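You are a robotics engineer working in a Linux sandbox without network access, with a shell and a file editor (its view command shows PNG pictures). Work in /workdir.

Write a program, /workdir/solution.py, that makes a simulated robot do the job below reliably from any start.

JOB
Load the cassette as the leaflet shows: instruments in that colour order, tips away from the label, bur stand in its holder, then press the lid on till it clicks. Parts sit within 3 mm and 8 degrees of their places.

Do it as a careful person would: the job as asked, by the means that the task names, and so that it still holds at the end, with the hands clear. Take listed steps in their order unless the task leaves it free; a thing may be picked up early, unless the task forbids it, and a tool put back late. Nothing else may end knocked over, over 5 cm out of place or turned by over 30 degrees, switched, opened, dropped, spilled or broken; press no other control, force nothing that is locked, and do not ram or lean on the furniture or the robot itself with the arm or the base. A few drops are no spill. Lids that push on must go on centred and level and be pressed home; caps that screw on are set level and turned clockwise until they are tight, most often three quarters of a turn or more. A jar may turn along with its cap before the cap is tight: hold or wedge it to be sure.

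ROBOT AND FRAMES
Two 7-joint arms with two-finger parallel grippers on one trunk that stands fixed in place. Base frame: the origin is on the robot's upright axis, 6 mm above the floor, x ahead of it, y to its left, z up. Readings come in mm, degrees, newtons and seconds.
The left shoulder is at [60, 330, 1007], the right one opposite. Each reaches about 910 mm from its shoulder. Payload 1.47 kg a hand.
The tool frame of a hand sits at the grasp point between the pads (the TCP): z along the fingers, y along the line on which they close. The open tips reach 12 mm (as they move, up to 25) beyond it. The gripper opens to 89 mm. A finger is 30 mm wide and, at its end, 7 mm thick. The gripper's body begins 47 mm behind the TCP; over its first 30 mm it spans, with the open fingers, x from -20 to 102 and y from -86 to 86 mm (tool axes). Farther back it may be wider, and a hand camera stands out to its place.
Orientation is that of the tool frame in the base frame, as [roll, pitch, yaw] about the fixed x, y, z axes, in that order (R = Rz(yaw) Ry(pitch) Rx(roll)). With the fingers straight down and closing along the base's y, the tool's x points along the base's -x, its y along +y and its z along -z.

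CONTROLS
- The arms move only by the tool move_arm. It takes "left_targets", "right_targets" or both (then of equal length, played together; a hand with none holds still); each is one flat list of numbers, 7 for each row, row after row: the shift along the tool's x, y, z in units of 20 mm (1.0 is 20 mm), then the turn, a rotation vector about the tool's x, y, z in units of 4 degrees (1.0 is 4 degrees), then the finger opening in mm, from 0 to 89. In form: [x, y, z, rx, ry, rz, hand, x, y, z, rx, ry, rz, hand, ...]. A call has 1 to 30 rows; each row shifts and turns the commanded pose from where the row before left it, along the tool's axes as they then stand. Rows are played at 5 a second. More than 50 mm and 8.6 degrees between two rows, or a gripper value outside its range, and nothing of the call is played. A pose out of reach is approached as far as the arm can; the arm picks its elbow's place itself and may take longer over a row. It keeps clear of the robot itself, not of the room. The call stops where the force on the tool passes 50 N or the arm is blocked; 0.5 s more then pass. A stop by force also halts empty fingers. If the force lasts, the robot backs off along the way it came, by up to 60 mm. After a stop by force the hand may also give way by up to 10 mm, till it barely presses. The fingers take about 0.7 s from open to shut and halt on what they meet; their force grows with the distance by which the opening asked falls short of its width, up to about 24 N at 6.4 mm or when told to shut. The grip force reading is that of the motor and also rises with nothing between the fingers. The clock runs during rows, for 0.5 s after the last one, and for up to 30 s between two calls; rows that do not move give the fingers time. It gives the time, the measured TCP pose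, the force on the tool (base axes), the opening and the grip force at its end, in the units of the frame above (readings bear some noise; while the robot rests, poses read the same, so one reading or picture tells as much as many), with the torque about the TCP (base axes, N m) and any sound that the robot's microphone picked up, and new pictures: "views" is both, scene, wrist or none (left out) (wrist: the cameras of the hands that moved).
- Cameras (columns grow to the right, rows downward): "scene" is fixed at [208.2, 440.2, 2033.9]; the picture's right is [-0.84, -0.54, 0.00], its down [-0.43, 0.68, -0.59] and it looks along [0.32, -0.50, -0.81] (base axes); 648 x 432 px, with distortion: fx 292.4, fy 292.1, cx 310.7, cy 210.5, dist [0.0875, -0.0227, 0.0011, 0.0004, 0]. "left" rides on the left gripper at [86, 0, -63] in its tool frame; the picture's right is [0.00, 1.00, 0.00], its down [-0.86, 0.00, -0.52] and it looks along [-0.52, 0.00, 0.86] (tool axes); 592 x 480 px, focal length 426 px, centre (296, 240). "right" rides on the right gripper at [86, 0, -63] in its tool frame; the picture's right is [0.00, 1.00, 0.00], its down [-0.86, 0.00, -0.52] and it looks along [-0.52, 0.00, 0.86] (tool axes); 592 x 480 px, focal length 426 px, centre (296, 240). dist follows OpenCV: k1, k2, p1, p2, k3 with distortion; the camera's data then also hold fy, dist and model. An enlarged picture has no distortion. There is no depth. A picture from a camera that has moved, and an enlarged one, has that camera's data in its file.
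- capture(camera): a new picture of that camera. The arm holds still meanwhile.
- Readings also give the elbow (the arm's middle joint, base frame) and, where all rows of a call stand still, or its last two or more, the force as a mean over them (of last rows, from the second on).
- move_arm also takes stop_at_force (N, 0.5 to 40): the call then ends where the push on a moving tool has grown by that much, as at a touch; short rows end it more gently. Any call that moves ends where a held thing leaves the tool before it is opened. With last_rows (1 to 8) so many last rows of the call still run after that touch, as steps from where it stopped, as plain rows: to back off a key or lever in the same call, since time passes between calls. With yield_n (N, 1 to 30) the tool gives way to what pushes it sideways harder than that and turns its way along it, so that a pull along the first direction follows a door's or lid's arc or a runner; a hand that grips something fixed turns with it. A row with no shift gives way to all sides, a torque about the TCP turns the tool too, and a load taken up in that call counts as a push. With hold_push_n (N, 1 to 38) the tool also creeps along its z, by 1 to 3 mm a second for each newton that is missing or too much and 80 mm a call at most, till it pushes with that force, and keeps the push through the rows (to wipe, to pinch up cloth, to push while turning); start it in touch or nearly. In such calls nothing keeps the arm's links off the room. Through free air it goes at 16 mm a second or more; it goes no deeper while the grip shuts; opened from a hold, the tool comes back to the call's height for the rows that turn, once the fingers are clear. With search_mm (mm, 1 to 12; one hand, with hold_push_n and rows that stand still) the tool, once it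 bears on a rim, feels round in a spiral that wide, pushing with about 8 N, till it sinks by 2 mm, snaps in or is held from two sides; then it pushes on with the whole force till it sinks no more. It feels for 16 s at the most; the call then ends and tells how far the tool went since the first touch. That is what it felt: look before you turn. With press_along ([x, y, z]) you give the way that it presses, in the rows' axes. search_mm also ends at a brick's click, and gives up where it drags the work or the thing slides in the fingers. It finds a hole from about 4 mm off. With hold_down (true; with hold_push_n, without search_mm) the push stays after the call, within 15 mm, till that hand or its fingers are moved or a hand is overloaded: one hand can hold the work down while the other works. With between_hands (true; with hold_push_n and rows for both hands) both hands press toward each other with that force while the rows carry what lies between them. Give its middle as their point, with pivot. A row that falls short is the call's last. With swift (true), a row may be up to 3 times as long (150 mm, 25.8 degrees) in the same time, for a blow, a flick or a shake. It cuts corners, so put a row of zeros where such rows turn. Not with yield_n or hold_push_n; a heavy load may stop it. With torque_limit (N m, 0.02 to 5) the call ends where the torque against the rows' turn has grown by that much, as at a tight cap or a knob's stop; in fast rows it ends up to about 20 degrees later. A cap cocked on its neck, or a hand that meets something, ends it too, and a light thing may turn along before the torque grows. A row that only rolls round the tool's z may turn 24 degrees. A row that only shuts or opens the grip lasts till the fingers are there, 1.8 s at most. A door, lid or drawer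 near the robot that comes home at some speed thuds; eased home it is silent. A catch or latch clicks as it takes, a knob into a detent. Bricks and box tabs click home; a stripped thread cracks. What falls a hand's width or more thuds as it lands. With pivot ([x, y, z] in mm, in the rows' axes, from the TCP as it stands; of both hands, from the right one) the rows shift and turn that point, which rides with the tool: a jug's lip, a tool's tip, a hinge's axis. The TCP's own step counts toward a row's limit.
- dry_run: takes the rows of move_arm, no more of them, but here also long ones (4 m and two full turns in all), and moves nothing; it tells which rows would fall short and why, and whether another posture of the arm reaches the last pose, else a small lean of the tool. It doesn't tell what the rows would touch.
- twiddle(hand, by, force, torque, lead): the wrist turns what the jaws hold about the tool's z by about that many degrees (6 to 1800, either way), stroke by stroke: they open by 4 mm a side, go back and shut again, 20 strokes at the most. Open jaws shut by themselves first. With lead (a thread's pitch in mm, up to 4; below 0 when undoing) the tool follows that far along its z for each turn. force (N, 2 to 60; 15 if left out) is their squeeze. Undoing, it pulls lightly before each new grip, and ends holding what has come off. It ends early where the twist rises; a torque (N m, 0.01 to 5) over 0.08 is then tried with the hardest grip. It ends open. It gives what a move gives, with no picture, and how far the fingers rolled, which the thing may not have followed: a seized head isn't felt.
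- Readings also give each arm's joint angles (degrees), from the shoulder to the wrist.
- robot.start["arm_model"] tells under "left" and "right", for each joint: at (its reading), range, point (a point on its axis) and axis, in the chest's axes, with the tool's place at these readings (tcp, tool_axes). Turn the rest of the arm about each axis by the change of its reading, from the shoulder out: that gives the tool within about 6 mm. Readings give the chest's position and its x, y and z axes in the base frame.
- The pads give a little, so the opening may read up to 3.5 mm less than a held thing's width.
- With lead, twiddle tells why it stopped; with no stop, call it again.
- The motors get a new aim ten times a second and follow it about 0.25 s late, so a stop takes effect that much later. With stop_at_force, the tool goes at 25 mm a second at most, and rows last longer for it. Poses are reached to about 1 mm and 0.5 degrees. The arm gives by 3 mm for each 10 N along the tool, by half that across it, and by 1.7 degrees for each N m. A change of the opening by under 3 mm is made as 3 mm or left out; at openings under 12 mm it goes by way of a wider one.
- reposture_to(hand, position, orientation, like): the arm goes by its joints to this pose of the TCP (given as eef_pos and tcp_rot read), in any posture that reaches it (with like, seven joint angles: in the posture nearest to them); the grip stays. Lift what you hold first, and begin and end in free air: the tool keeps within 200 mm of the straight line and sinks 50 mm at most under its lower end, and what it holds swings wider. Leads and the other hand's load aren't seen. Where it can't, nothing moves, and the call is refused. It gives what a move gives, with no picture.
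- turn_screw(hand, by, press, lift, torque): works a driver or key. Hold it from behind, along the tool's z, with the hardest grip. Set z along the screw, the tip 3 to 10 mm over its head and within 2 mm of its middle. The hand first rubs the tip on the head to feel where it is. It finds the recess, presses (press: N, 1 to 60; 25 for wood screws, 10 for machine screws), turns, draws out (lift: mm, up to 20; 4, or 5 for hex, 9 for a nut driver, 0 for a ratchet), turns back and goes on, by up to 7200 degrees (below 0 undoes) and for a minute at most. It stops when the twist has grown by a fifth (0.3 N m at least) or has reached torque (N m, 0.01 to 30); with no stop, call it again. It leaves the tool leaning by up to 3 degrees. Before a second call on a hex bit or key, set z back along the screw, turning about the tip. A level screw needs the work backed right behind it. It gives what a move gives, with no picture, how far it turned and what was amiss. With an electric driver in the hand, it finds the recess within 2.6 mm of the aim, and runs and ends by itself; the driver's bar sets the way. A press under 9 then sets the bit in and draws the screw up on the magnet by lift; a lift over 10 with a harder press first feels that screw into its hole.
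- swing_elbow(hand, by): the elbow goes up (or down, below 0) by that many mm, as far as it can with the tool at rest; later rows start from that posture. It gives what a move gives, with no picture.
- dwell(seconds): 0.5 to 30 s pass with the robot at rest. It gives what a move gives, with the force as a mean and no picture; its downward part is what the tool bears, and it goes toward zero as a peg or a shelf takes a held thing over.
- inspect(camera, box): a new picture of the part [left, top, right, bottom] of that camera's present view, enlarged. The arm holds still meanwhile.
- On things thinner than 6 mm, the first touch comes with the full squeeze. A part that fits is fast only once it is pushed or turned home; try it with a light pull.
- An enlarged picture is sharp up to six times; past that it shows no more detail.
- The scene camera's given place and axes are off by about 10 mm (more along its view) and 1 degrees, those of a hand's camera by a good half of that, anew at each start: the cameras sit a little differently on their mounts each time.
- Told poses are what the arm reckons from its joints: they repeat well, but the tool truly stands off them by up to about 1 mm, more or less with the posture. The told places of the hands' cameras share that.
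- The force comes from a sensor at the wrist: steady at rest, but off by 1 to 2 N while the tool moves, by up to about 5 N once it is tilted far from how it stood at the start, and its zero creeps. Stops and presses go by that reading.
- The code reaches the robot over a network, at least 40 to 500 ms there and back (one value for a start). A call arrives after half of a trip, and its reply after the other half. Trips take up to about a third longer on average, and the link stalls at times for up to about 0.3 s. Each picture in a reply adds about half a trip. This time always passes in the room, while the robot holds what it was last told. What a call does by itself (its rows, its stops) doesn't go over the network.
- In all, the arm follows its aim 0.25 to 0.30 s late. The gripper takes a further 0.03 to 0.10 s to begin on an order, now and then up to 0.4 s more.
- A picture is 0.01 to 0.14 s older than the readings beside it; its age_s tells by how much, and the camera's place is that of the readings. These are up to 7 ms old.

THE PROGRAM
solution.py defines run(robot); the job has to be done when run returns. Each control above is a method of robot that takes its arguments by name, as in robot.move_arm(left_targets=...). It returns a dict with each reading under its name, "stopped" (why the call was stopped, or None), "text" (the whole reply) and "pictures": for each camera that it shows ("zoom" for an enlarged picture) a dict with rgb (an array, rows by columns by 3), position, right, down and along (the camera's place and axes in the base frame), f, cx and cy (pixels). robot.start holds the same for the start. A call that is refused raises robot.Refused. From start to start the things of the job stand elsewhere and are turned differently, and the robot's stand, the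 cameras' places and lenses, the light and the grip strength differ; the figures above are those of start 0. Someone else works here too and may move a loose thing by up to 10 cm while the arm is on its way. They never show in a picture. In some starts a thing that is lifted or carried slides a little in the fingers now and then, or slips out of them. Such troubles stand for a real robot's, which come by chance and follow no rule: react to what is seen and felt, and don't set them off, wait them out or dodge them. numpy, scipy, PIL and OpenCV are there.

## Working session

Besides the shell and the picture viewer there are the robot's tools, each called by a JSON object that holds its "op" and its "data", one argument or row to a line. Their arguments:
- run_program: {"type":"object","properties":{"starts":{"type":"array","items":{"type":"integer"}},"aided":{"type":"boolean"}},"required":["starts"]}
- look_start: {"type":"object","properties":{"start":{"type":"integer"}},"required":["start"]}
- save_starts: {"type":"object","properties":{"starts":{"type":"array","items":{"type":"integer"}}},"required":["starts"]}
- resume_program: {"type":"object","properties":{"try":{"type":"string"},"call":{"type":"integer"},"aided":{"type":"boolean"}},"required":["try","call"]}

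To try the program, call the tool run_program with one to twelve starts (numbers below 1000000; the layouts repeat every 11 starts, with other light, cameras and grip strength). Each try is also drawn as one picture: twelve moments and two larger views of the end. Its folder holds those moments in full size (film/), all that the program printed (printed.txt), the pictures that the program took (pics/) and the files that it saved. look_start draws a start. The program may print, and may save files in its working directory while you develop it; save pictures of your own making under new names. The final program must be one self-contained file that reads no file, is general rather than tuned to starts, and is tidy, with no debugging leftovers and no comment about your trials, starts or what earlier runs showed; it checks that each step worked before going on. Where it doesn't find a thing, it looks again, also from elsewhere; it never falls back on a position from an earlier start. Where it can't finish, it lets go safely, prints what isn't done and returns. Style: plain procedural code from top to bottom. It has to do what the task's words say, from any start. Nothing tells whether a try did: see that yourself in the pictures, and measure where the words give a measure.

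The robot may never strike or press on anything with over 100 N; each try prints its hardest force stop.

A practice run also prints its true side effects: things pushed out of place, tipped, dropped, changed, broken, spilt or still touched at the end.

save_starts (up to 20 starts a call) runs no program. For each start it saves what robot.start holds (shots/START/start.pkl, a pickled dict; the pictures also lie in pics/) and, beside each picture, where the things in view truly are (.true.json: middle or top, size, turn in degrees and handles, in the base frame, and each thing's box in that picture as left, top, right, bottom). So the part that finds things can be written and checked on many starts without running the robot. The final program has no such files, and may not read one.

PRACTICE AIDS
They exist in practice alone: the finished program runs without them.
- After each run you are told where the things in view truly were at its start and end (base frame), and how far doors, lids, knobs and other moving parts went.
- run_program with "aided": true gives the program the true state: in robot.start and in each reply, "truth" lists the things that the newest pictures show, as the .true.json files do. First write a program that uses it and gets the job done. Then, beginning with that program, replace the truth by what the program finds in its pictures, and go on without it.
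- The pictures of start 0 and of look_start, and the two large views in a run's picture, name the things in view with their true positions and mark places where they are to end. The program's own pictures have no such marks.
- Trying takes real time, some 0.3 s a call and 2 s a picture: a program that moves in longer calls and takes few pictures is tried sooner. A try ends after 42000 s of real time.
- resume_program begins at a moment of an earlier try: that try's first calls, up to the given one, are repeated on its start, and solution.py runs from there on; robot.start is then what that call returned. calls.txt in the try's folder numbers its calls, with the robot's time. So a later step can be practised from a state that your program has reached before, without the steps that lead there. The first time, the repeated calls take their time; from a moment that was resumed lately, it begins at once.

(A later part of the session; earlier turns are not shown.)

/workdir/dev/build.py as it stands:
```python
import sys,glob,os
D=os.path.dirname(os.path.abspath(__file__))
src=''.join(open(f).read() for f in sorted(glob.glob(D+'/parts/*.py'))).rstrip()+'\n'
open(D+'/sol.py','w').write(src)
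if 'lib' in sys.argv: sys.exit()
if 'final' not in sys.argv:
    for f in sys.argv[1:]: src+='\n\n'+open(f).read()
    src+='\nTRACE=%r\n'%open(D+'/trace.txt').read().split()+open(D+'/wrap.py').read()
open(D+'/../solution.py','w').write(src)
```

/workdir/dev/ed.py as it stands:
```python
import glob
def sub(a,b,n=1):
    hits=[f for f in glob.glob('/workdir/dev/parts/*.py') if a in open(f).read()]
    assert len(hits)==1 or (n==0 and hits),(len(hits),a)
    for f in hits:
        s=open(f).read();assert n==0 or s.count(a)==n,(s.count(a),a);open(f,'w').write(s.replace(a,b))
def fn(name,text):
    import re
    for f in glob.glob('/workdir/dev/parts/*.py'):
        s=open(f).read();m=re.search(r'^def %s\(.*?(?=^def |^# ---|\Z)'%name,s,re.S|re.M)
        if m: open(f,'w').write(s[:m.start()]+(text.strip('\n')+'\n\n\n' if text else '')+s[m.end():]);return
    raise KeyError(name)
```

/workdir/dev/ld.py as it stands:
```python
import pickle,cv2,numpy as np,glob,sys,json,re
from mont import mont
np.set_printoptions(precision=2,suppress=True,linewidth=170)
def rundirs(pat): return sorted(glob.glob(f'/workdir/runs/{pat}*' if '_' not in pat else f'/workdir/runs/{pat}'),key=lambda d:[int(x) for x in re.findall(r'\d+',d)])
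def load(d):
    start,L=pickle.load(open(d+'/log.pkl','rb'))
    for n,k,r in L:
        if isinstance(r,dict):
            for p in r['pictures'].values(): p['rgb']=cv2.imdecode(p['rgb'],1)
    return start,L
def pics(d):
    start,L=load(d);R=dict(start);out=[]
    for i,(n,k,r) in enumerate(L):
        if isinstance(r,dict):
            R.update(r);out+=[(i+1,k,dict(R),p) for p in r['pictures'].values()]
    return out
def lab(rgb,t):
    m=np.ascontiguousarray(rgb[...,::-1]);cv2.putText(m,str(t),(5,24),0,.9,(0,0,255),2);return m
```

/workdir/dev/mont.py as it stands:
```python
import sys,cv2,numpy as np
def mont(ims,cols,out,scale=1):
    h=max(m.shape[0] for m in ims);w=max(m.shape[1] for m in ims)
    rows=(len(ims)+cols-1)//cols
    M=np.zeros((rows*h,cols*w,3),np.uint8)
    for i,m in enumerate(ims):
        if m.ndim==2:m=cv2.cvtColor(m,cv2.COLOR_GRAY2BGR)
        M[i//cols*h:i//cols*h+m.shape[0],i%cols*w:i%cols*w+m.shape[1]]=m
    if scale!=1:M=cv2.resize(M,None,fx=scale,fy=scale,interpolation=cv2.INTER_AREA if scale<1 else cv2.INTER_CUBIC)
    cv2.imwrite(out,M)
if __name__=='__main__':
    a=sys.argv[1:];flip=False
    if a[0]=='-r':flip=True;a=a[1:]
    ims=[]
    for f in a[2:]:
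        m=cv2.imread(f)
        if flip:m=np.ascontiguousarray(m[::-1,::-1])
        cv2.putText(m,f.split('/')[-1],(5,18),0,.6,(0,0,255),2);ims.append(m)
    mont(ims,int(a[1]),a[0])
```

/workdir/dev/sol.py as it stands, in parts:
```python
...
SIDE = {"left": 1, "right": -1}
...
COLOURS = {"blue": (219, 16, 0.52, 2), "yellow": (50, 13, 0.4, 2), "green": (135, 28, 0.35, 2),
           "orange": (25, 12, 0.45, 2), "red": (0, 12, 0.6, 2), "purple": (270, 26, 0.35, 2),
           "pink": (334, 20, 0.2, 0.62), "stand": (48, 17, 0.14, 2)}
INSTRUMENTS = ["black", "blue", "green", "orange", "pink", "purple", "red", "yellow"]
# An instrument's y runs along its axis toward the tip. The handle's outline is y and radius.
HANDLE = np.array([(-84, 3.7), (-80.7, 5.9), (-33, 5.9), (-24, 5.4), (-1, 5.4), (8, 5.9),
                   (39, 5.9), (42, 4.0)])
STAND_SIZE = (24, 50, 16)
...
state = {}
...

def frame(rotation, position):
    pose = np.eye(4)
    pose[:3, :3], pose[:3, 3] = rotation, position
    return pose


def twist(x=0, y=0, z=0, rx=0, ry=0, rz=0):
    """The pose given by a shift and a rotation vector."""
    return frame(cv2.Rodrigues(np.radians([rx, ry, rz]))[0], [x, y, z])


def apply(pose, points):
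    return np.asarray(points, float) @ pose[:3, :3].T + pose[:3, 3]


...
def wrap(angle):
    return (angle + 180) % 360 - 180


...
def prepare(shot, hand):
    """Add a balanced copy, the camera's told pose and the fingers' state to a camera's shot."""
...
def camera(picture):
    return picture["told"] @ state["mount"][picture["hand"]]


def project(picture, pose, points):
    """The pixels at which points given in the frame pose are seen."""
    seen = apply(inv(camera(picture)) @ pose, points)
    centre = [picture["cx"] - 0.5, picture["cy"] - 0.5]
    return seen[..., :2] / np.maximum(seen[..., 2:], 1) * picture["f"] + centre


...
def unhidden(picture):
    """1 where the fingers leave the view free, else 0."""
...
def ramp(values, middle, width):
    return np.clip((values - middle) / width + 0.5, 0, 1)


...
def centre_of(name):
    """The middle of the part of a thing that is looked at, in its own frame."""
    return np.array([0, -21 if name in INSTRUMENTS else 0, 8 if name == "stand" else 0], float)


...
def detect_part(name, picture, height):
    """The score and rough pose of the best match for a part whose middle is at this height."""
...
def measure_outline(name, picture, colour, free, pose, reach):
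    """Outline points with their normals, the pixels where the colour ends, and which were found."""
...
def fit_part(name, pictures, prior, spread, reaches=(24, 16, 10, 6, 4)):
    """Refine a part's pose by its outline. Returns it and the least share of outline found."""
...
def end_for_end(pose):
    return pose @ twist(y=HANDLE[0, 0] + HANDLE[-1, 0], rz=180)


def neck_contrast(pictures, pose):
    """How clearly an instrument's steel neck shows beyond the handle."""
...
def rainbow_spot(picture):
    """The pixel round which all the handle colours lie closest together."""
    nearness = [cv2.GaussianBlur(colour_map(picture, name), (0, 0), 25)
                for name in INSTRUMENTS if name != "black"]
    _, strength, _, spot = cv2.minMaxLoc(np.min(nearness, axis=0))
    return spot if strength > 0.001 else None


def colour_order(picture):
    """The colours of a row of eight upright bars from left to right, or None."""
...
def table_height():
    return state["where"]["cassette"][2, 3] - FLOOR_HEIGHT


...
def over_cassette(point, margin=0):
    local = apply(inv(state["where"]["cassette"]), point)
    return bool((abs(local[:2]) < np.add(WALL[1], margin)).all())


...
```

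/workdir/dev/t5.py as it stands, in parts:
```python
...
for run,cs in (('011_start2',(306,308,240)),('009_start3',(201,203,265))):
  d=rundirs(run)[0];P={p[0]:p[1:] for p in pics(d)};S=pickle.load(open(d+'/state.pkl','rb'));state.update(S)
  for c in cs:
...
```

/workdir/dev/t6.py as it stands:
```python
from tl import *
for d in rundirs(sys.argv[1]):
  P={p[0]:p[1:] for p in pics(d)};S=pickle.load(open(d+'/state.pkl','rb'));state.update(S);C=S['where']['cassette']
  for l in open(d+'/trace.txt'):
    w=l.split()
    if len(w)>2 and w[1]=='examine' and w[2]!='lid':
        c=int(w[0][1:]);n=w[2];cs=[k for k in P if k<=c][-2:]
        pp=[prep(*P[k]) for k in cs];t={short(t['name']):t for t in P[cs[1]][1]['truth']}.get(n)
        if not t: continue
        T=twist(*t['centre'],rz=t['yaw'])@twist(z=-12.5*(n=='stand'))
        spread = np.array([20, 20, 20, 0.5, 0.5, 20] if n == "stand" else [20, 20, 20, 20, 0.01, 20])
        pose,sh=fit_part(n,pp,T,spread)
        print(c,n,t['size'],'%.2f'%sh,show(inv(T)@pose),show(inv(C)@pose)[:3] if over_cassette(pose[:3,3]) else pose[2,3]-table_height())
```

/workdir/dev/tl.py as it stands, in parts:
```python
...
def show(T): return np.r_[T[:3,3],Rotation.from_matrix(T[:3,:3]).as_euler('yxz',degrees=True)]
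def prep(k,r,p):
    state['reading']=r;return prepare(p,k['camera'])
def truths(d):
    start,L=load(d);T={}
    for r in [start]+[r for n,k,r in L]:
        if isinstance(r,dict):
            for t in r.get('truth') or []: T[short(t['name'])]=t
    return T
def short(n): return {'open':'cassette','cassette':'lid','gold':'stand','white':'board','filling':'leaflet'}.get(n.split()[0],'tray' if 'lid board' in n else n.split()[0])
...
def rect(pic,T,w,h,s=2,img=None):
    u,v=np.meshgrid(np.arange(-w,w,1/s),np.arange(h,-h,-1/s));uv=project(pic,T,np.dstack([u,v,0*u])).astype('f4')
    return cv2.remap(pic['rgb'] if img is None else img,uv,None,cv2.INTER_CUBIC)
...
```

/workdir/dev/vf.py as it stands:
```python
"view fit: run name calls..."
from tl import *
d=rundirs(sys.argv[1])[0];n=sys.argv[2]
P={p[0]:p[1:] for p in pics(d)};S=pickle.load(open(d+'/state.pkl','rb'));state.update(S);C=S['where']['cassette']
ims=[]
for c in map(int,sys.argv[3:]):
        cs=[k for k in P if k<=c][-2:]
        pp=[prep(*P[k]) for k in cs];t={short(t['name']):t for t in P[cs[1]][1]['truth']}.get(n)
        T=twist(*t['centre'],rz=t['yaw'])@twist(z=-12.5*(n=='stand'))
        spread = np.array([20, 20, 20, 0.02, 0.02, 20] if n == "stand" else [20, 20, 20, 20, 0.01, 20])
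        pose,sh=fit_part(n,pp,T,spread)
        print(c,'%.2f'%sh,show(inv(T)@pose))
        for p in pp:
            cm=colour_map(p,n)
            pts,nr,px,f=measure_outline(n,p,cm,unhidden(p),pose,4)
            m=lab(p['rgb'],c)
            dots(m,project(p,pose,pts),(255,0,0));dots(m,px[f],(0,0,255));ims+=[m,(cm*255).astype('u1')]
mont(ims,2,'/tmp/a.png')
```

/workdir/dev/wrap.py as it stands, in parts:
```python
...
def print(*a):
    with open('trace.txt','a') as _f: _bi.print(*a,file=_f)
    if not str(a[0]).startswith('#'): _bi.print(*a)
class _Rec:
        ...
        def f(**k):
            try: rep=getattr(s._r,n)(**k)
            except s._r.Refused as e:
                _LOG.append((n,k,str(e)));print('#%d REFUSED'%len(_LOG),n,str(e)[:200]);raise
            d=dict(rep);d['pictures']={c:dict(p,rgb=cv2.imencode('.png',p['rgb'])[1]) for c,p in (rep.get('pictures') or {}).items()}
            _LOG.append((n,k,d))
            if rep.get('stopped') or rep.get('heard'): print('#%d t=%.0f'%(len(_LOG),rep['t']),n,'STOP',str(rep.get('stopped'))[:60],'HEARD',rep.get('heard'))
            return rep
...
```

View /tmp/a.png

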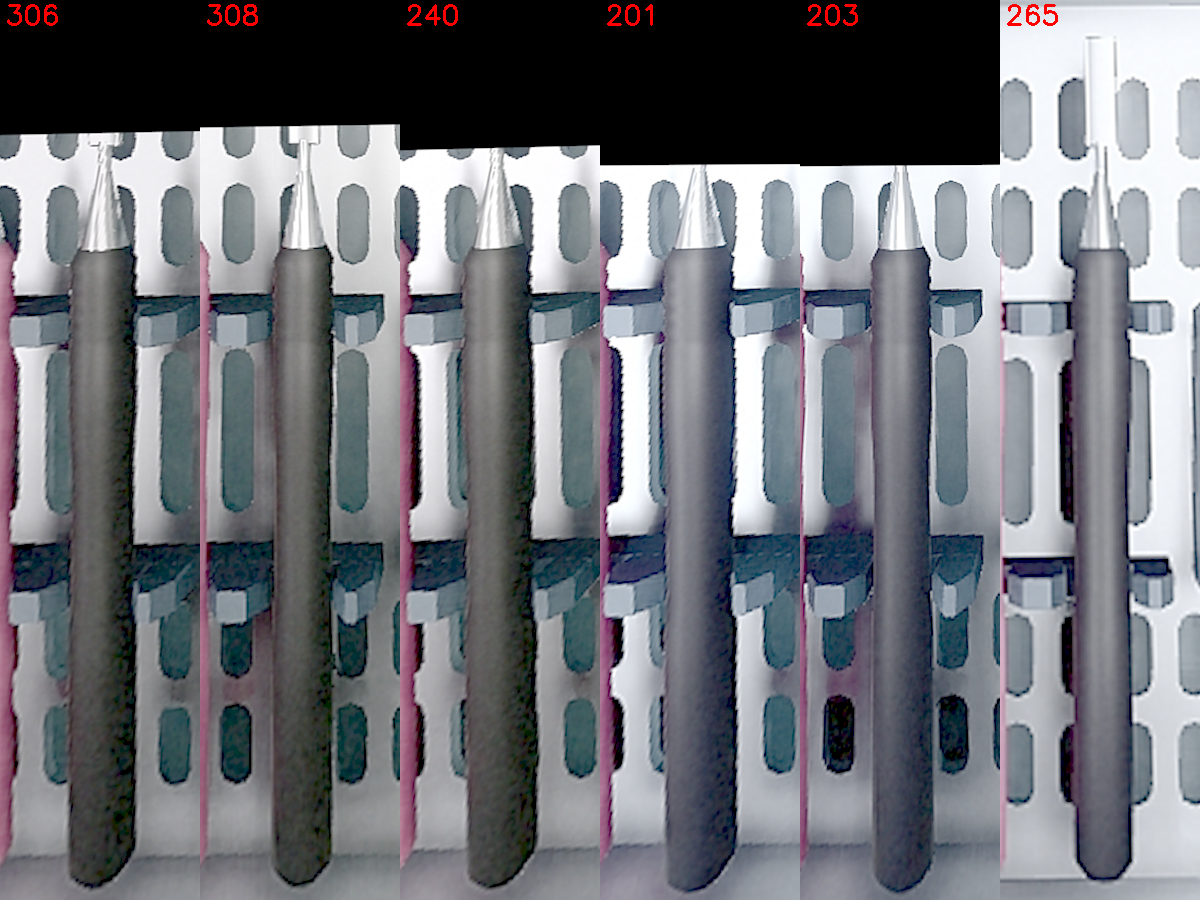

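```bash
cd /workdir/dev; python3 - <<'E'
from ed import *
fn('colour_map','''
def black_map(picture):
    """How well each pixel matches black: dark against its surroundings, and without a tint."""
    red, green, blue = cv2.split(picture["balanced"])
    value = np.maximum(red, green)
    around = cv2.morphologyEx(value, cv2.MORPH_CLOSE, np.ones((101, 101), np.uint8))
    tint = np.maximum(abs(green - red), 0.35 * abs(blue - green)) / (value + 14)
    return (ramp(np.log((around + 10) / (value + 10)), 0.9, 1.0) * ramp(value, 80, -50)
            * ramp(tint, 0.15, -0.1))


def colour_map(picture, name):
    """How well each pixel matches a part's colour, from 0 to 1, with highlights filled in."""
    if name == "black":
        return black_map(picture)
    hue, saturation, value = cv2.split(cv2.cvtColor(picture["balanced"], cv2.COLOR_RGB2HSV))
    chroma = saturation * value
    saturation = chroma / (value + 8)
    middle, tolerance, least, most = COLOURS[name]
    match = (ramp(abs(wrap(hue - middle)), tolerance, -8) * ramp(chroma, 16, 12)
             * ramp(saturation, least, 0.14) * ramp(saturation, most, -0.14))
    # Light that a part throws on its surroundings has its hue, but far less of it.
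    strongest = cv2.dilate(match * chroma, np.ones((25, 25), np.uint8))
    match *= ramp(chroma / (strongest + 1) + ramp(value, 200, 80) * 0.2, 0.35, 0.3)
    size = 9 if name == "stand" else 5
    return cv2.morphologyEx(match, cv2.MORPH_CLOSE, np.ones((size, size), np.uint8))
''')
E
python3 t6.py 011_start2 | grep black;python3 t6.py 009 | grep black; python3 vf.py 011_start2 black 308; head -30 t2.py t3.py | cut -c1-220
```

```text
227 black [12.0, 12.0, 167.0] 0.84 [ 0.29 -0.57 -0.1   0.    0.5  -0.56] 20.16296257277645
242 black [12.0, 12.0, 167.0] 0.66 [ 0.48 -0.15  1.44 -0.    1.    0.28] [68.46  1.2  15.7 ]
296 black [12.0, 12.0, 167.0] 0.76 [ 0.97 -0.79  0.21  0.    0.43 -0.34] [67.87  1.47 14.47]
302 black [12.0, 12.0, 167.0] 0.74 [ 0.48 -1.14 -0.9   0.    0.08 -0.13] [67.38  1.11 13.37]
308 black [12.0, 12.0, 167.0] 0.78 [ 0.52 -0.81 -0.11  0.    0.32 -0.16] [67.42  1.44 14.16]
314 black [12.0, 12.0, 167.0] 0.73 [ 0.91 -0.67  0.46  0.    0.57 -0.24] [67.81  1.58 14.73]
320 black [12.0, 12.0, 167.0] 0.72 [ 0.72 -0.86  0.1   0.    0.31 -0.23] [67.63  1.4  14.36]
326 black [12.0, 12.0, 167.0] 0.72 [ 0.5  -1.11 -0.93 -0.    0.08 -0.08] [67.4   1.15 13.33]
332 black [12.0, 12.0, 167.0] 0.77 [ 0.68 -0.88 -0.22  0.    0.36 -0.21] [67.58  1.38 14.05]
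338 black [12.0, 12.0, 167.0] 0.79 [ 0.47 -0.99 -0.75  0.    0.06 -0.15] [67.37  1.26 13.51]
344 black [12.0, 12.0, 167.0] 0.71 [ 0.99 -0.69  0.84  0.    0.59 -0.22] [67.89  1.56 15.1 ]
350 black [12.0, 12.0, 167.0] 0.77 [ 0.88 -0.93  0.37  0.    0.47 -0.25] [67.78  1.32 14.63]
356 black [12.0, 12.0, 167.0] 0.74 [ 0.6  -0.93 -0.57 -0.    0.08 -0.06] [67.5   1.32 13.69]
362 black [12.0, 12.0, 167.0] 0.82 [ 0.66 -1.   -0.09  0.    0.35 -0.24] [67.57  1.26 14.18]
189 black [12.0, 12.0, 167.0] 0.91 [ 0.18 -0.12  0.52 -0.    0.27  0.15] 20.424733386308503
203 black [12.0, 12.0, 167.0] 0.67 [ 0.71 -0.77  1.53 -0.    0.83  0.02] [68.02 -0.25 15.44]
308 0.78 [ 0.52 -0.81 -0.11  0.    0.32 -0.16]
==> t2.py <==
from tl import *
ims=[]
for d in rundirs("008")[3:]:
    P=[prep(*p[1:]) for p in pics(d)];P=[P[k] for k in(0,1,3)];tr=truths(d);o=d[-7:];z=tr['cassette']['foot_top_z'][0];t=time.time()
    for n in INSTRUMENTS+['stand']:
        g=twist(*tr[n]['centre'],rz=tr[n]['yaw']);good=(0,);bad=0
        for p in P:
            s,T=detect_part(n,p,z+(20 if n!='stand' else 12))
            if norm((apply(T,centre_of(n))-apply(g,centre_of(n)))[:2])<30: good=max(good,(s,T,p),key=lambda x:x[0])
            else: bad=max(bad,s)
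        if len(good)==1: o+=f" | {n} MISSED {bad:.2f}";continue
        s,T,p=good;T,q=fit_part(n,[p],T,np.array([20,20,3,.05,.001,20]),(8,6,4))
        if T[:3,1]@g[:3,1]<0 and n!='stand':T=end_for_end(T)
        o+=f' | {n[:3]} {s*100:.0f}/{bad*100:.0f} q{q*100:.0f} {neck_contrast([p],T)*100:.0f}:{neck_contrast([p],end_for_end(T))*100:.0f}'
    print(o,round(time.time()-t))

==> t3.py <==
from tl import *
import inspect
exec(inspect.getsource(colour_order).replace('return best[1]','return best'))
for d in rundirs('008'):
    P=pics(d);o=d[-7:]
    for k in(2,4):
        p=prep(*P[k][1:]);s=rainbow_spot(p)
        if s:
            l,t=np.clip(np.array(s)-[99,80],0,[394,320]);z=dict(P[k][3],rgb=cv2.resize(p['rgb'][t:t+160,l:l+198],(592,480),interpolation=cv2.INTER_CUBIC));t=time.time()
            r=colour_order(prepare(z,p['hand']));o+=f' {s} {r[0]:.2f} {r[1] and "".join(x[:2] for x in r[1])} {time.time()-t:.1f}s'
    print(o)
L=old('005');ims=[];names=['blue','yellow','orange','red','purple','black','pink','stand']
for i,p in enumerate(L[:40]):
    n=names[i//5]
    if p['tag'] not in('hover','after') or n not in p['truth']:continue
    s,T=detect_part(n,p,765);g=p['truth'][n]
    if T is None: print(n,'none');continue
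    T,q=fit_part(n,[p],T,np.array([20,20,10,3,.01,20]));print(n,p['tag'],round(s,2),round(q,2),show(inv(twist(*g['centre'],rz=g['yaw']))@T),round(neck_contrast([p],T),2),round(neck_contrast([p],end_for_end(T)),2))
    a,b,uv,ok=measure_outline(n,p,colour_map(p,n),unhidden(p),T,4);m=dots(dots(lab(p['rgb'],n),project(p,T,a),(0,0,255)),uv[ok]);ims+=[m[:,200:400],(colour_map(p,n)*255).astype('u1')[:,200:400]]
mont(ims,10,'/tmp/a.png',.9)
```

View /tmp/a.png

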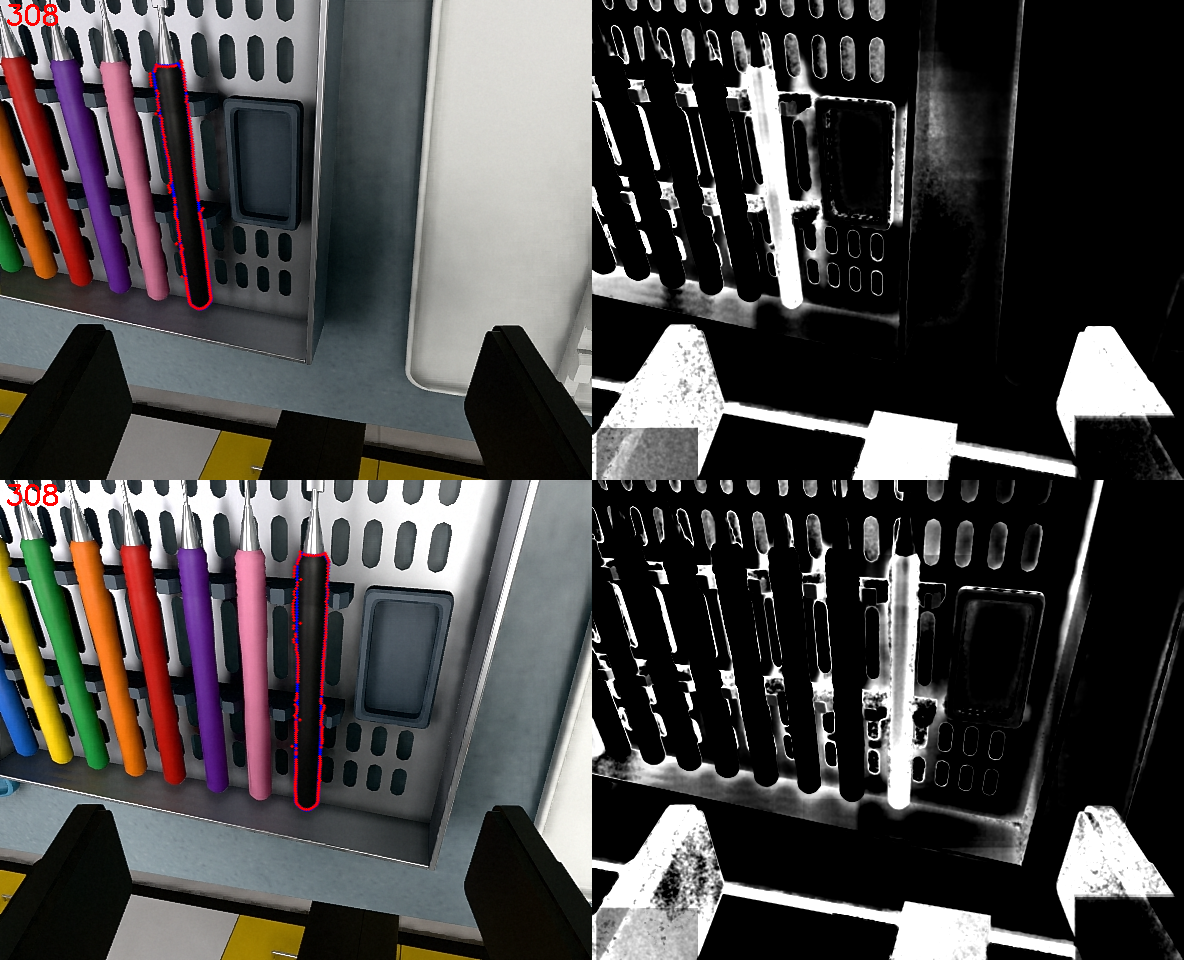

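```bash
cd /workdir/dev; cat > t2.py <<'E'
from tl import *
import inspect
exec(inspect.getsource(colour_order).replace('return best[1]','return best'))
for d in rundirs("008"):
    state['mount']={h:np.eye(4) for h in SIDE}
    A=pics(d);P=[prep(*p[1:]) for p in A];tr=truths(d);o=d[-7:];z=tr['cassette']['foot_top_z'][0]
    state['where']={'cassette':twist(*tr['cassette']['centre'][:2],z+5,rz=tr['cassette']['yaw'])}
    for n in ['black']:
        g=twist(*tr[n]['centre'],rz=tr[n]['yaw'])
        for p in [P[k] for k in(0,1,3)]:
            s,T=detect_part(n,p,z+19)
            o+=' %s%.2f'%('+' if T is not None and norm((apply(T,centre_of(n))-apply(g,centre_of(n)))[:2])<30 else '-',s)
    for k in (2,4):
        p=P[k];s=rainbow_spot(p)
        if s:
            l,t=np.clip(np.array(s)-[99,80],0,[394,320]);z=dict(A[k][3],rgb=cv2.resize(p['rgb'][t:t+160,l:l+198],(592,480),interpolation=cv2.INTER_CUBIC))
            r=colour_order(prepare(z,p['hand']));o+=f' {r[0]:.2f} {r[1] and "".join(x[:2] for x in r[1])}'
    print(o)
Z=[]
for d in rundirs('009')+rundirs('011'):
    state.update(pickle.load(open(d+'/state.pkl','rb')));o=d[-7:]
    for c,k,r,p in pics(d):
        if k['camera']=='scene': continue
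        if 'box' in k: o+=' leaf %.2f'%colour_order(prep(k,r,p))[0];Z.append(lab(p['rgb'],c));continue
        t={short(t['name']):t for t in r['truth']}.get('black')
        if t and p['position'][2]>1100 and c<320:
            s,T=detect_part('black',prep(k,r,p),table_height()+19);o+=' %d:%s%.2f'%(c,'+' if T is not None and norm(T[:2,3]-t['centre'][:2])<12 else '-',s)
    print(o)
mont(Z,2,'/tmp/a.png')
E
python3 t2.py; ls ../runs/00[1-7]*/pics | grep -i -B3 zoom | head -30
```

```text
_start0 +0.88 +0.57 -0.08 0.70 blyegrorrepupibl
_start1 +0.89 +0.83 -0.17 0.68 blyegrorrepupibl
_start3 +0.81 -0.22 -0.17 0.75 blyegrorrepupibl
_start4 +0.68 -0.09 -0.18 0.64 blyegrorrepupibl 0.30 None
_start5 +0.74 -0.25 -0.16 0.54 blyegrorrepupibl 0.67 blyegrorrepupibl
_start6 +0.90 -0.20 -0.13 0.53 blyegrorrepupibl 0.74 blyegrorrepupibl
_start7 +0.85 -0.13 -0.13 0.62 blyegrorrepupibl 0.59 blyegrorrepupibl
_start8 +0.96 -0.21 -0.08 0.68 blyegrorrepupibl 0.65 blyegrorrepupibl
_start9 +0.86 -0.24 -0.05 0.64 blyegrorrepupibl 0.66 blyegrorrepupibl
start10 +0.86 -0.19 -0.11 0.63 blyegrorrepupibl 0.30 None
start13 +0.89 -0.42 -0.12 0.46 blyegrorrepupibl 0.67 blyegrorrepupibl
_start3 4:-0.21 38:-0.49 leaf 0.69 42:-0.05 45:+0.76 269:-0.39 271:+0.46 273:+0.42 275:-0.40 277:+0.48 280:-0.28 282:-0.09 284:-0.19 287:-0.07 290:-0.05
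_start0 4:-0.42 39:-0.45 leaf 0.72 42:-0.19 45:+0.89 121:+0.86
_start2 4:-0.40 39:-0.15 leaf 0.74 42:-0.45 45:+0.94 79:-0.31 151:+0.79 291:+0.49 298:+0.55 304:+0.52 310:+0.53 316:+0.51
000_scene.png
002_left.json
002_left.png
003_zoom.json
003_zoom.png
004_zoom.json
004_zoom.png
005_zoom.json
005_zoom.png
006_zoom.json
006_zoom.png
007_zoom.json
007_zoom.png
009_left.json
009_left.png
010_zoom.json
010_zoom.png
011_zoom.json
011_zoom.png
012_zoom.json
012_zoom.png
013_zoom.json
013_zoom.png
016_left.json
016_left.png
017_zoom.json
017_zoom.png
019_right.json
019_right.png
020_zoom.json
```

View /tmp/a.png

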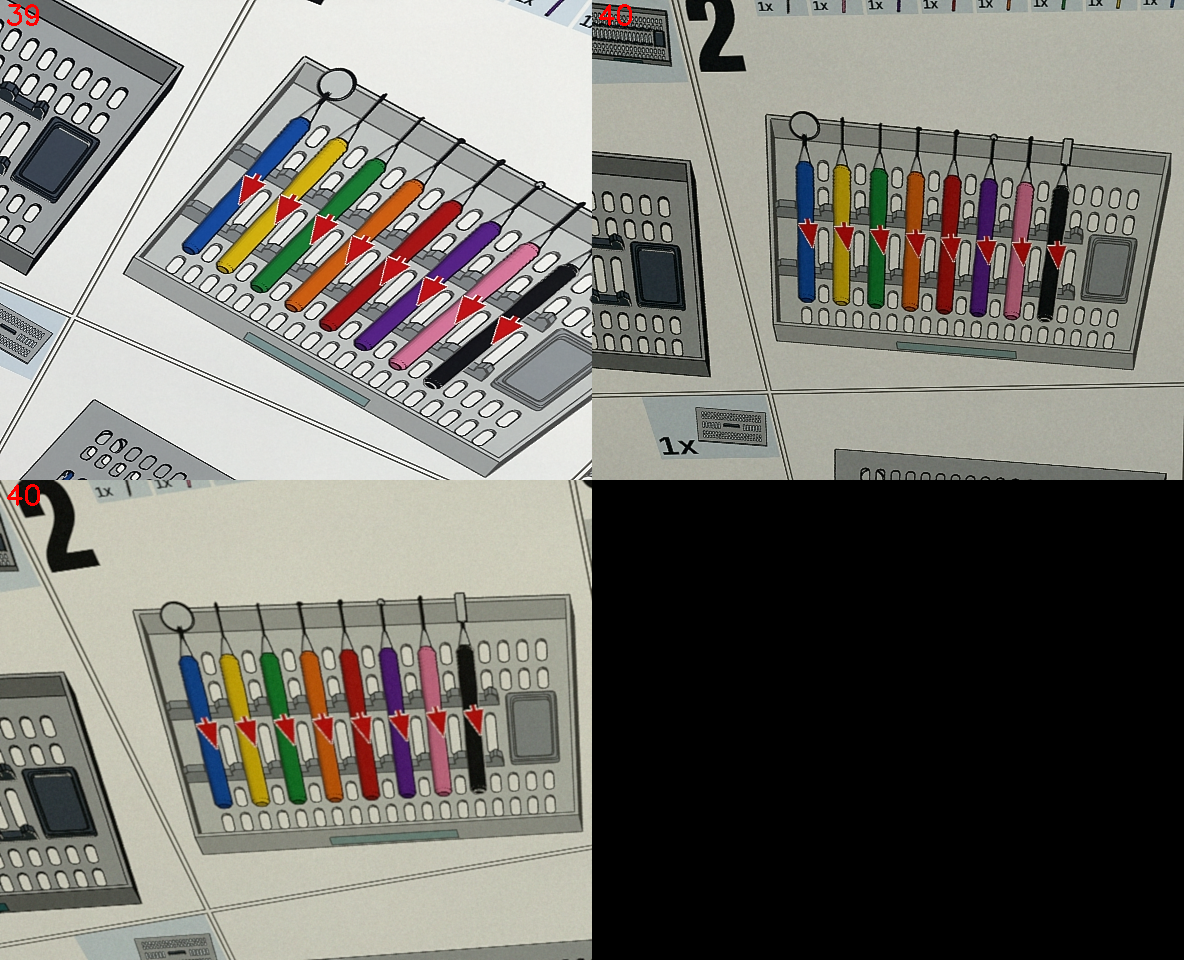

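```bash
cd /workdir/dev; ls ../runs/00[1-7]*/pics/*zoom.png | wc -l; python3 - <<'E'
from ld import *
fs=sorted(glob.glob('../runs/00[1-2]*/pics/*zoom.png'))[:30]
mont([lab(cv2.imread(f)[...,::-1],f[8:11]+f[-13:-9]) for f in fs],6,'/tmp/a.png',.3)
E
```

```text
55Traceback (most recent call last):
  File "<stdin>", line 3, in <module>
  File "/workdir/dev/mont.py", line 3, in mont
    h=max(m.shape[0] for m in ims);w=max(m.shape[1] for m in ims)
ValueError: max() iterable argument is empty
```

View /tmp/a.png

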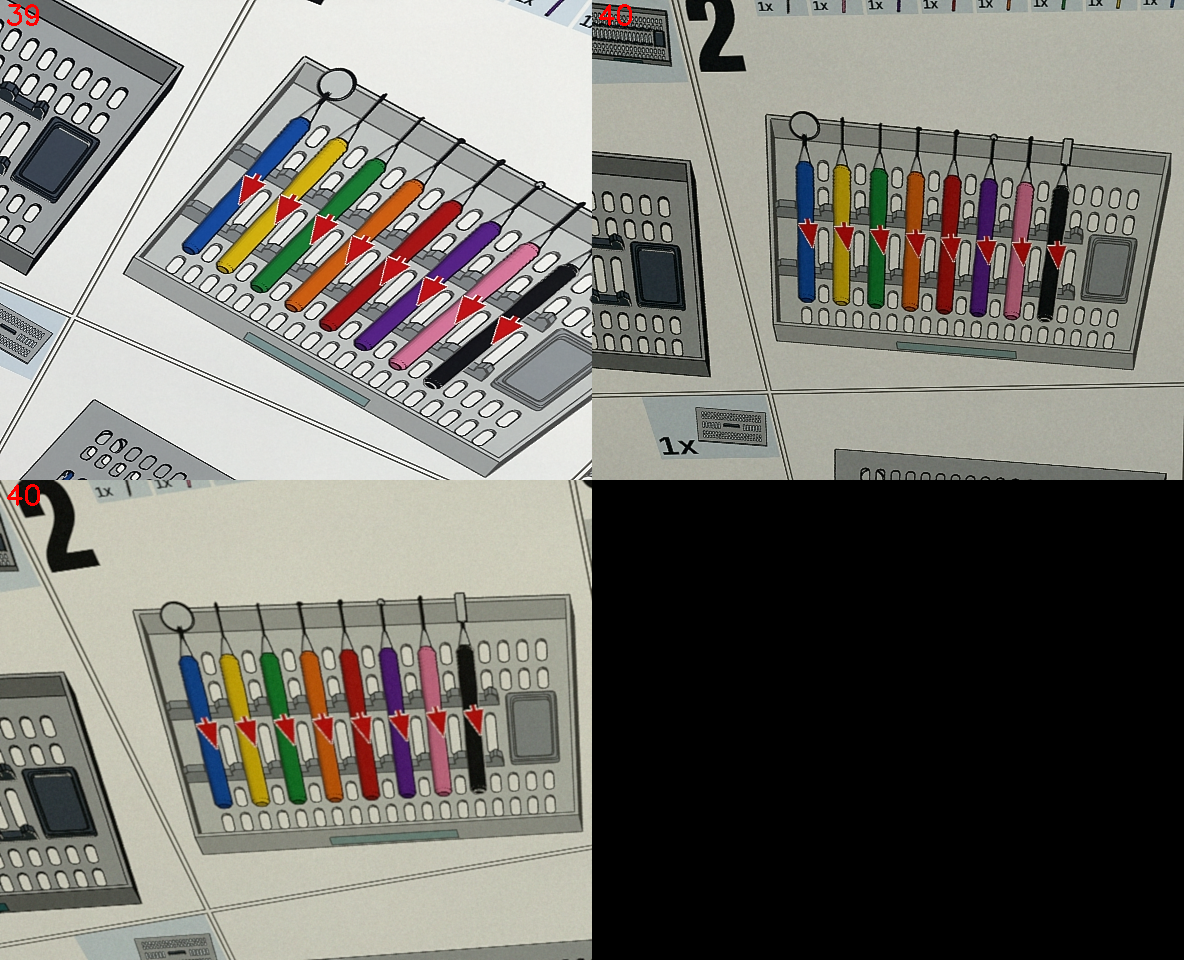

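```bash
cd /workdir/dev; python3 - <<'E'
from ld import *
fs=sorted(glob.glob('../runs/00[1-7]*/pics/*zoom.png'))[:24]
mont([lab(cv2.imread(f)[...,::-1],f[8:11]+f[-13:-9]) for f in fs],6,'/tmp/a.png',.3)
E
```

```text
(no output)
```

View /tmp/a.png

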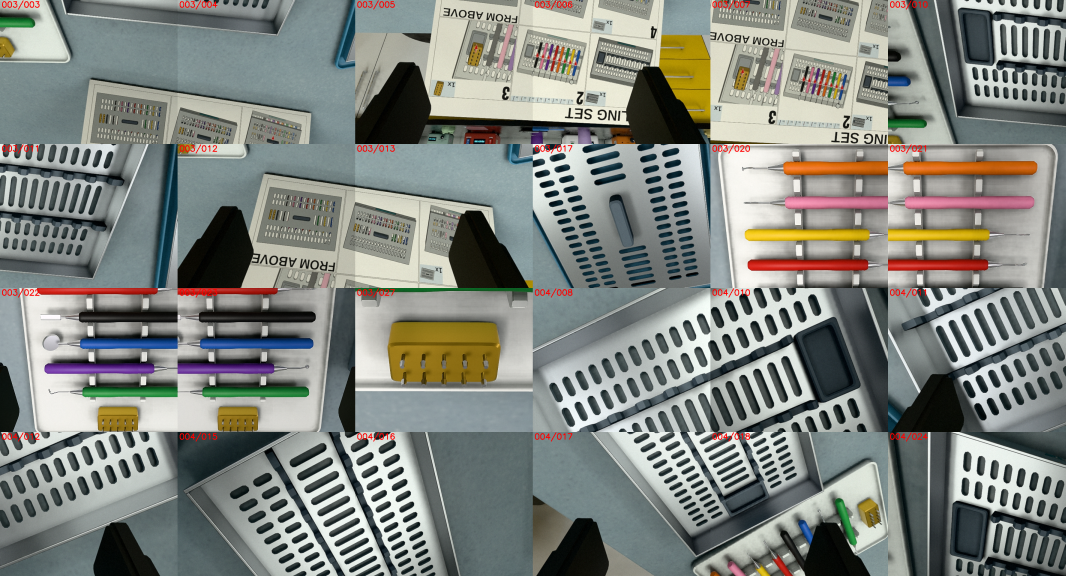

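```bash
cd /workdir/dev; python3 - <<'E'
from ld import *
P={p[0]:p[1:] for p in pics(rundirs('011_start0')[0])}
cv2.imwrite('/tmp/a.png',P[39][2]['rgb'][...,::-1])
E
```

```text
(no output)
```

View /tmp/a.png

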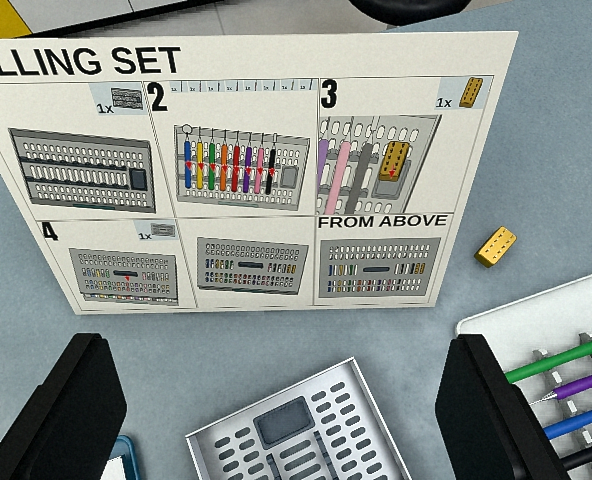

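```bash
cd /workdir/dev; cat > ../solution.py <<'E'
def run(robot):
    for b in ([312,228,410,308],[348,228,446,308],[316,105,446,215]):
        robot.inspect(camera='left',box=b)
E
```

```text
(no output)
```

{"op": "resume_program", "data": {
  "try": "011_start0",
  "call": 39,
  "aided": true
}}

```text
start 0: the program ran to its end; ended at 95 s after 3 calls; force stops 0; side effects: none; picture: runs/012_start0/film.png
truly, at the start (base frame, mm): open instrument cassette middle [686.0, 114.0, 751.0], turned 8.0 degrees; blue mouth mirror middle [707.0, -199.0, 754.0], turned -178.0 degrees; yellow dental probe middle [614.0, -203.0, 754.0], turned 2.0 degrees; green gum probe middle [769.0, -197.0, 754.0], turned -178.0 degrees; orange spoon excavator middle [552.0, -205.0, 754.0], turned -178.0 degrees; red filling plugger middle [645.0, -204.0, 754.0], turned 2.0 degrees; purple ball burnisher middle [738.0, -200.0, 754.0], turned 2.0 degrees; pink hand scaler middle [583.0, -205.0, 754.0], turned -178.0 degrees; black cement spatula middle [676.0, -201.0, 754.0], turned -178.0 degrees; gold bur stand middle [909.0, -173.0, 747.0], turned 30.0 degrees; cassette lid middle [661.0, 386.0, 753.0], turned 4.0 degrees; white instrument board middle [685.0, -200.0, 745.0], turned -88.0 degrees
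truly, at the end (base frame, mm): open instrument cassette middle [686.0, 114.0, 751.0], turned 8.0 degrees; blue mouth mirror middle [707.0, -199.0, 754.0], turned -178.0 degrees; yellow dental probe middle [614.0, -203.0, 754.0], turned 2.0 degrees; green gum probe middle [769.0, -197.0, 754.0], turned -178.0 degrees; orange spoon excavator middle [552.0, -205.0, 754.0], turned -178.0 degrees; red filling plugger middle [645.0, -204.0, 754.0], turned 2.0 degrees; purple ball burnisher middle [738.0, -200.0, 754.0], turned 2.0 degrees; pink hand scaler middle [583.0, -205.0, 754.0], turned -178.0 degrees; black cement spatula middle [676.0, -201.0, 754.0], turned -178.0 degrees; gold bur stand middle [909.0, -173.0, 747.0], turned 30.0 degrees; cassette lid middle [661.0, 386.0, 753.0], turned 4.0 degrees; filling set leaflet middle [1007.0, 104.0, 867.0], turned -105.0 degrees
```

```bash
cd /workdir/dev; python3 build.py; d=$(ls -d ../runs/012*); python3 mont.py /tmp/a.png 2 $(ls $d/pics/*zoom.png | tail -3)
```

```text
(no output)
```

View /tmp/a.png

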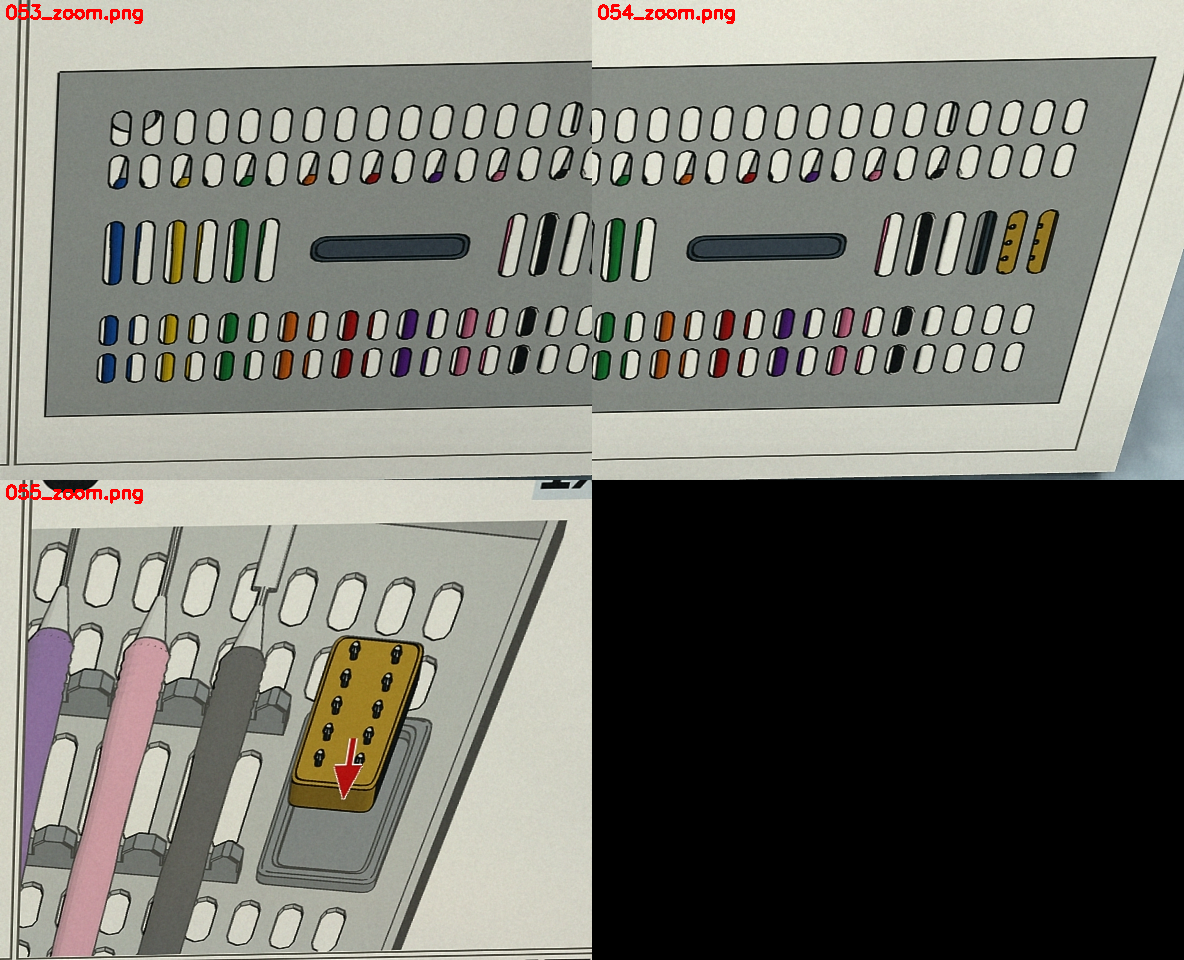

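```bash
cd /workdir/dev; cat > t10.py <<'E'
from tl import *
HALF=dict(blue=.25,yellow=.5,green=.5,orange=1.5,red=2,purple=2,pink=.5,black=.5)
data=[]
for d in sum([rundirs(a) for a in sys.argv[1:]],[]):
  P={p[0]:p[1:] for p in pics(d)};S=pickle.load(open(d+'/state.pkl','rb'));state.update(S);C=S['where']['cassette'];seen=set()
  for l in open(d+'/trace.txt'):
    w=l.split()
    if len(w)>2 and w[1]=='examine' and w[2] in INSTRUMENTS:
        c=int(w[0][1:]);n=w[2];cs=[k for k in P if k<=c][-2:]
        t={short(t['name']):t for t in P[cs[1]][1]['truth']}.get(n)
        if not t or t['tilt']!=90 or tuple(t['centre']) in seen: continue
        seen.add(tuple(t['centre']));pp=[prep(*P[k]) for k in cs]
        T=twist(*t['centre'],rz=t['yaw'])@twist(y=HALF[n],z=(t['size'][1]-12)/2)
        data.append((n,pp,T,S,over_cassette(T[:3,3])))
def ev(res=False):
    E=[];Rr=[]
    for n,pp,T,S,inc in data:
        state.update(S);pose,sh=fit_part(n,pp,T,np.array([20,20,20,20,.01,20]),(10,6,4));e=show(inv(T)@pose)
        if abs(e[1])>5: continue
        E.append(np.r_[e[[0,1,2,4]],sh,pose[2,3]-table_height(),inc])
        if res and n!='black':
          pose=fit_part(n,pp,T,np.array([20,.01,20,.01,.01,20]),(6,4))[0]
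          for p in pp:
            pts,nr,px,f=measure_outline(n,p,colour_map(p,n),unhidden(p),pose,5);dist=apply(inv(camera(p))@pose,pts)[:,2]
            Rr.append(np.c_[pts[:,1],((px-project(p,pose,pts))*nr).sum(1)*dist/p['f'],abs(nr[:,1])][f])
    E=np.array(E)
    for k in(0,1): print(k,(E[:,-1]==k).sum(),np.median(E[E[:,-1]==k],0)[:-1],E[E[:,-1]==k].std(0)[:-1])
    if res:
        Rr=np.concatenate(Rr);b=[-85,-83.9,-81,-70,-55,-40,-30,-20,-10,0,10,20,30,39,41.9,43]
        print([(b[i],round(float(np.median(Rr[(Rr[:,0]>=b[i])&(Rr[:,0]<b[i+1]),1])),2)) for i in range(len(b)-1) if ((Rr[:,0]>=b[i])&(Rr[:,0]<b[i+1])).any()],'ends',np.median(Rr[(Rr[:,2]>.85)&(Rr[:,0]<0),1]),np.median(Rr[(Rr[:,2]>.85)&(Rr[:,0]>0),1]))
if __name__=='__main__': ev(True)
E
python3 t10.py 009 011
```

```text
0 20 [ 0.09 -0.65 -0.12  0.26  0.96 19.8 ] [0.51 0.63 0.44 0.14 0.03 0.37]
1 21 [ 0.24 -1.27  0.27  0.34  0.89 19.25] [0.31 0.5  0.66 0.25 0.09 0.67]
[(-85, 0.12), (-83.9, 0.18), (-81, 0.03), (-70, 0.04), (-55, 0.04), (-40, -0.0), (-30, -0.01), (-20, 0.04), (-10, 0.05), (0, 0.07), (10, 0.06), (20, -0.09), (30, -0.15), (39, -0.33), (41.9, -1.09)] ends 0.11100627622310372 -1.0866903700589077
```

```bash
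cd /workdir/dev; cat > t5.py <<'E'
import sys;sys.argv=['',"009","011"]
from t10 import *
for last in ([(38.5,5.9),(41,4.0)],[(18,5.9),(38.5,5.7),(40.8,4.6)],[(18,5.9),(38.5,5.7),(41,5)]):
    sol.HANDLE=np.array([(-84,3.9),(-80.7,5.9),(-33,5.9),(-24,5.4),(-1,5.4),(8,5.9)]+last);ev(True)
E
python3 t5.py
```

```text
0 20 [ 0.09  0.22 -0.17 -0.02  0.97 19.78] [0.51 0.62 0.45 0.15 0.03 0.38]
1 21 [ 0.23 -0.31  0.26 -0.03  0.89 19.21] [0.3  0.49 0.66 0.25 0.09 0.67]
[(-85, 0.03), (-83.9, 0.14), (-81, 0.03), (-70, 0.04), (-55, 0.05), (-40, -0.0), (-30, -0.0), (-20, 0.04), (-10, 0.06), (0, 0.08), (10, 0.07), (20, -0.09), (30, -0.15), (39, 0.02)] ends 0.03542477559846478 -0.07500112494628278
0 20 [ 0.1   0.46  0.05  0.04  0.94 19.95] [0.52 0.61 0.44 0.16 0.02 0.36]
1 21 [ 0.26 -0.18  0.45  0.02  0.86 19.43] [0.31 0.48 0.64 0.21 0.08 0.63]
[(-85, -0.02), (-83.9, 0.11), (-81, 0.03), (-70, 0.07), (-55, 0.1), (-40, 0.07), (-30, 0.08), (-20, 0.14), (-10, 0.16), (0, 0.21), (10, 0.22), (20, 0.16), (30, 0.2), (39, 0.18)] ends -0.014413264025995024 0.2225685339985192
0 20 [ 0.1   0.32  0.04  0.07  0.94 19.95] [0.52 0.6  0.44 0.15 0.02 0.36]
1 21 [ 0.26 -0.33  0.43  0.1   0.86 19.4 ] [0.31 0.48 0.64 0.21 0.08 0.64]
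[(-85, -0.03), (-83.9, 0.08), (-81, 0.03), (-70, 0.06), (-55, 0.1), (-40, 0.06), (-30, 0.08), (-20, 0.14), (-10, 0.16), (0, 0.2), (10, 0.22), (20, 0.16), (30, 0.19), (39, -0.03)] ends -0.03360298317168273 0.07106095633188284
```

```bash
cd /workdir/dev; python3 - <<'E'
from ed import *
sub("(-84, 3.7)","(-84, 3.9)");sub("(39, 5.9), (42, 4.0)","(38.5, 5.9), (41, 4.0)")
E
cat > t5.py <<'E'
from tl import *
Z=[]
for d in rundirs('009')+rundirs('011'):
    state.update(pickle.load(open(d+'/state.pkl','rb')))
    for c,k,r,p in pics(d):
        if k['camera']=='scene' or 'box' in k: continue
        t={short(t['name']):t for t in r['truth']}.get('black')
        if p['position'][2]>1100 and c<300:
            p=prep(k,r,p);s,T=detect_part('black',p,table_height()+19)
            if s<.27: continue
            ok=bool(t) and norm(T[:2,3]-t['centre'][:2])<12
            print(d[-7:],c,ok,'%.2f neck %.2f %.2f'%(s,neck_contrast([p],T),neck_contrast([p],end_for_end(T))))
            Z+=[lab(rect(p,T,20,110,1.6),c),rect(p,T,20,110,1.6,(black_map(p)*255).astype('u1'))]
mont(Z,18,'/tmp/a.png')
E
python3 t5.py
```

```text
_start3 38 False 0.49 neck 1.26 0.00
_start3 45 True 0.76 neck 0.55 0.00
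_start3 269 False 0.39 neck 0.60 0.12
_start3 271 True 0.47 neck 0.75 0.02
_start3 273 True 0.41 neck 1.10 0.03
_start3 275 False 0.41 neck 1.07 0.00
_start3 277 True 0.48 neck 1.56 0.04
_start3 280 False 0.28 neck 0.07 0.05
_start0 4 False 0.42 neck 0.87 0.01
_start0 39 False 0.43 neck 2.00 1.11
_start0 45 True 0.88 neck 0.39 0.02
_start0 121 True 0.86 neck 0.42 0.01
_start2 4 False 0.40 neck 0.07 0.00
_start2 42 False 0.45 neck 0.10 0.00
_start2 45 True 0.94 neck 0.48 0.02
_start2 79 False 0.30 neck 0.85 0.69
_start2 151 True 0.79 neck 0.44 0.09
_start2 291 True 0.49 neck 0.70 0.03
_start2 298 True 0.53 neck 0.76 0.03
```

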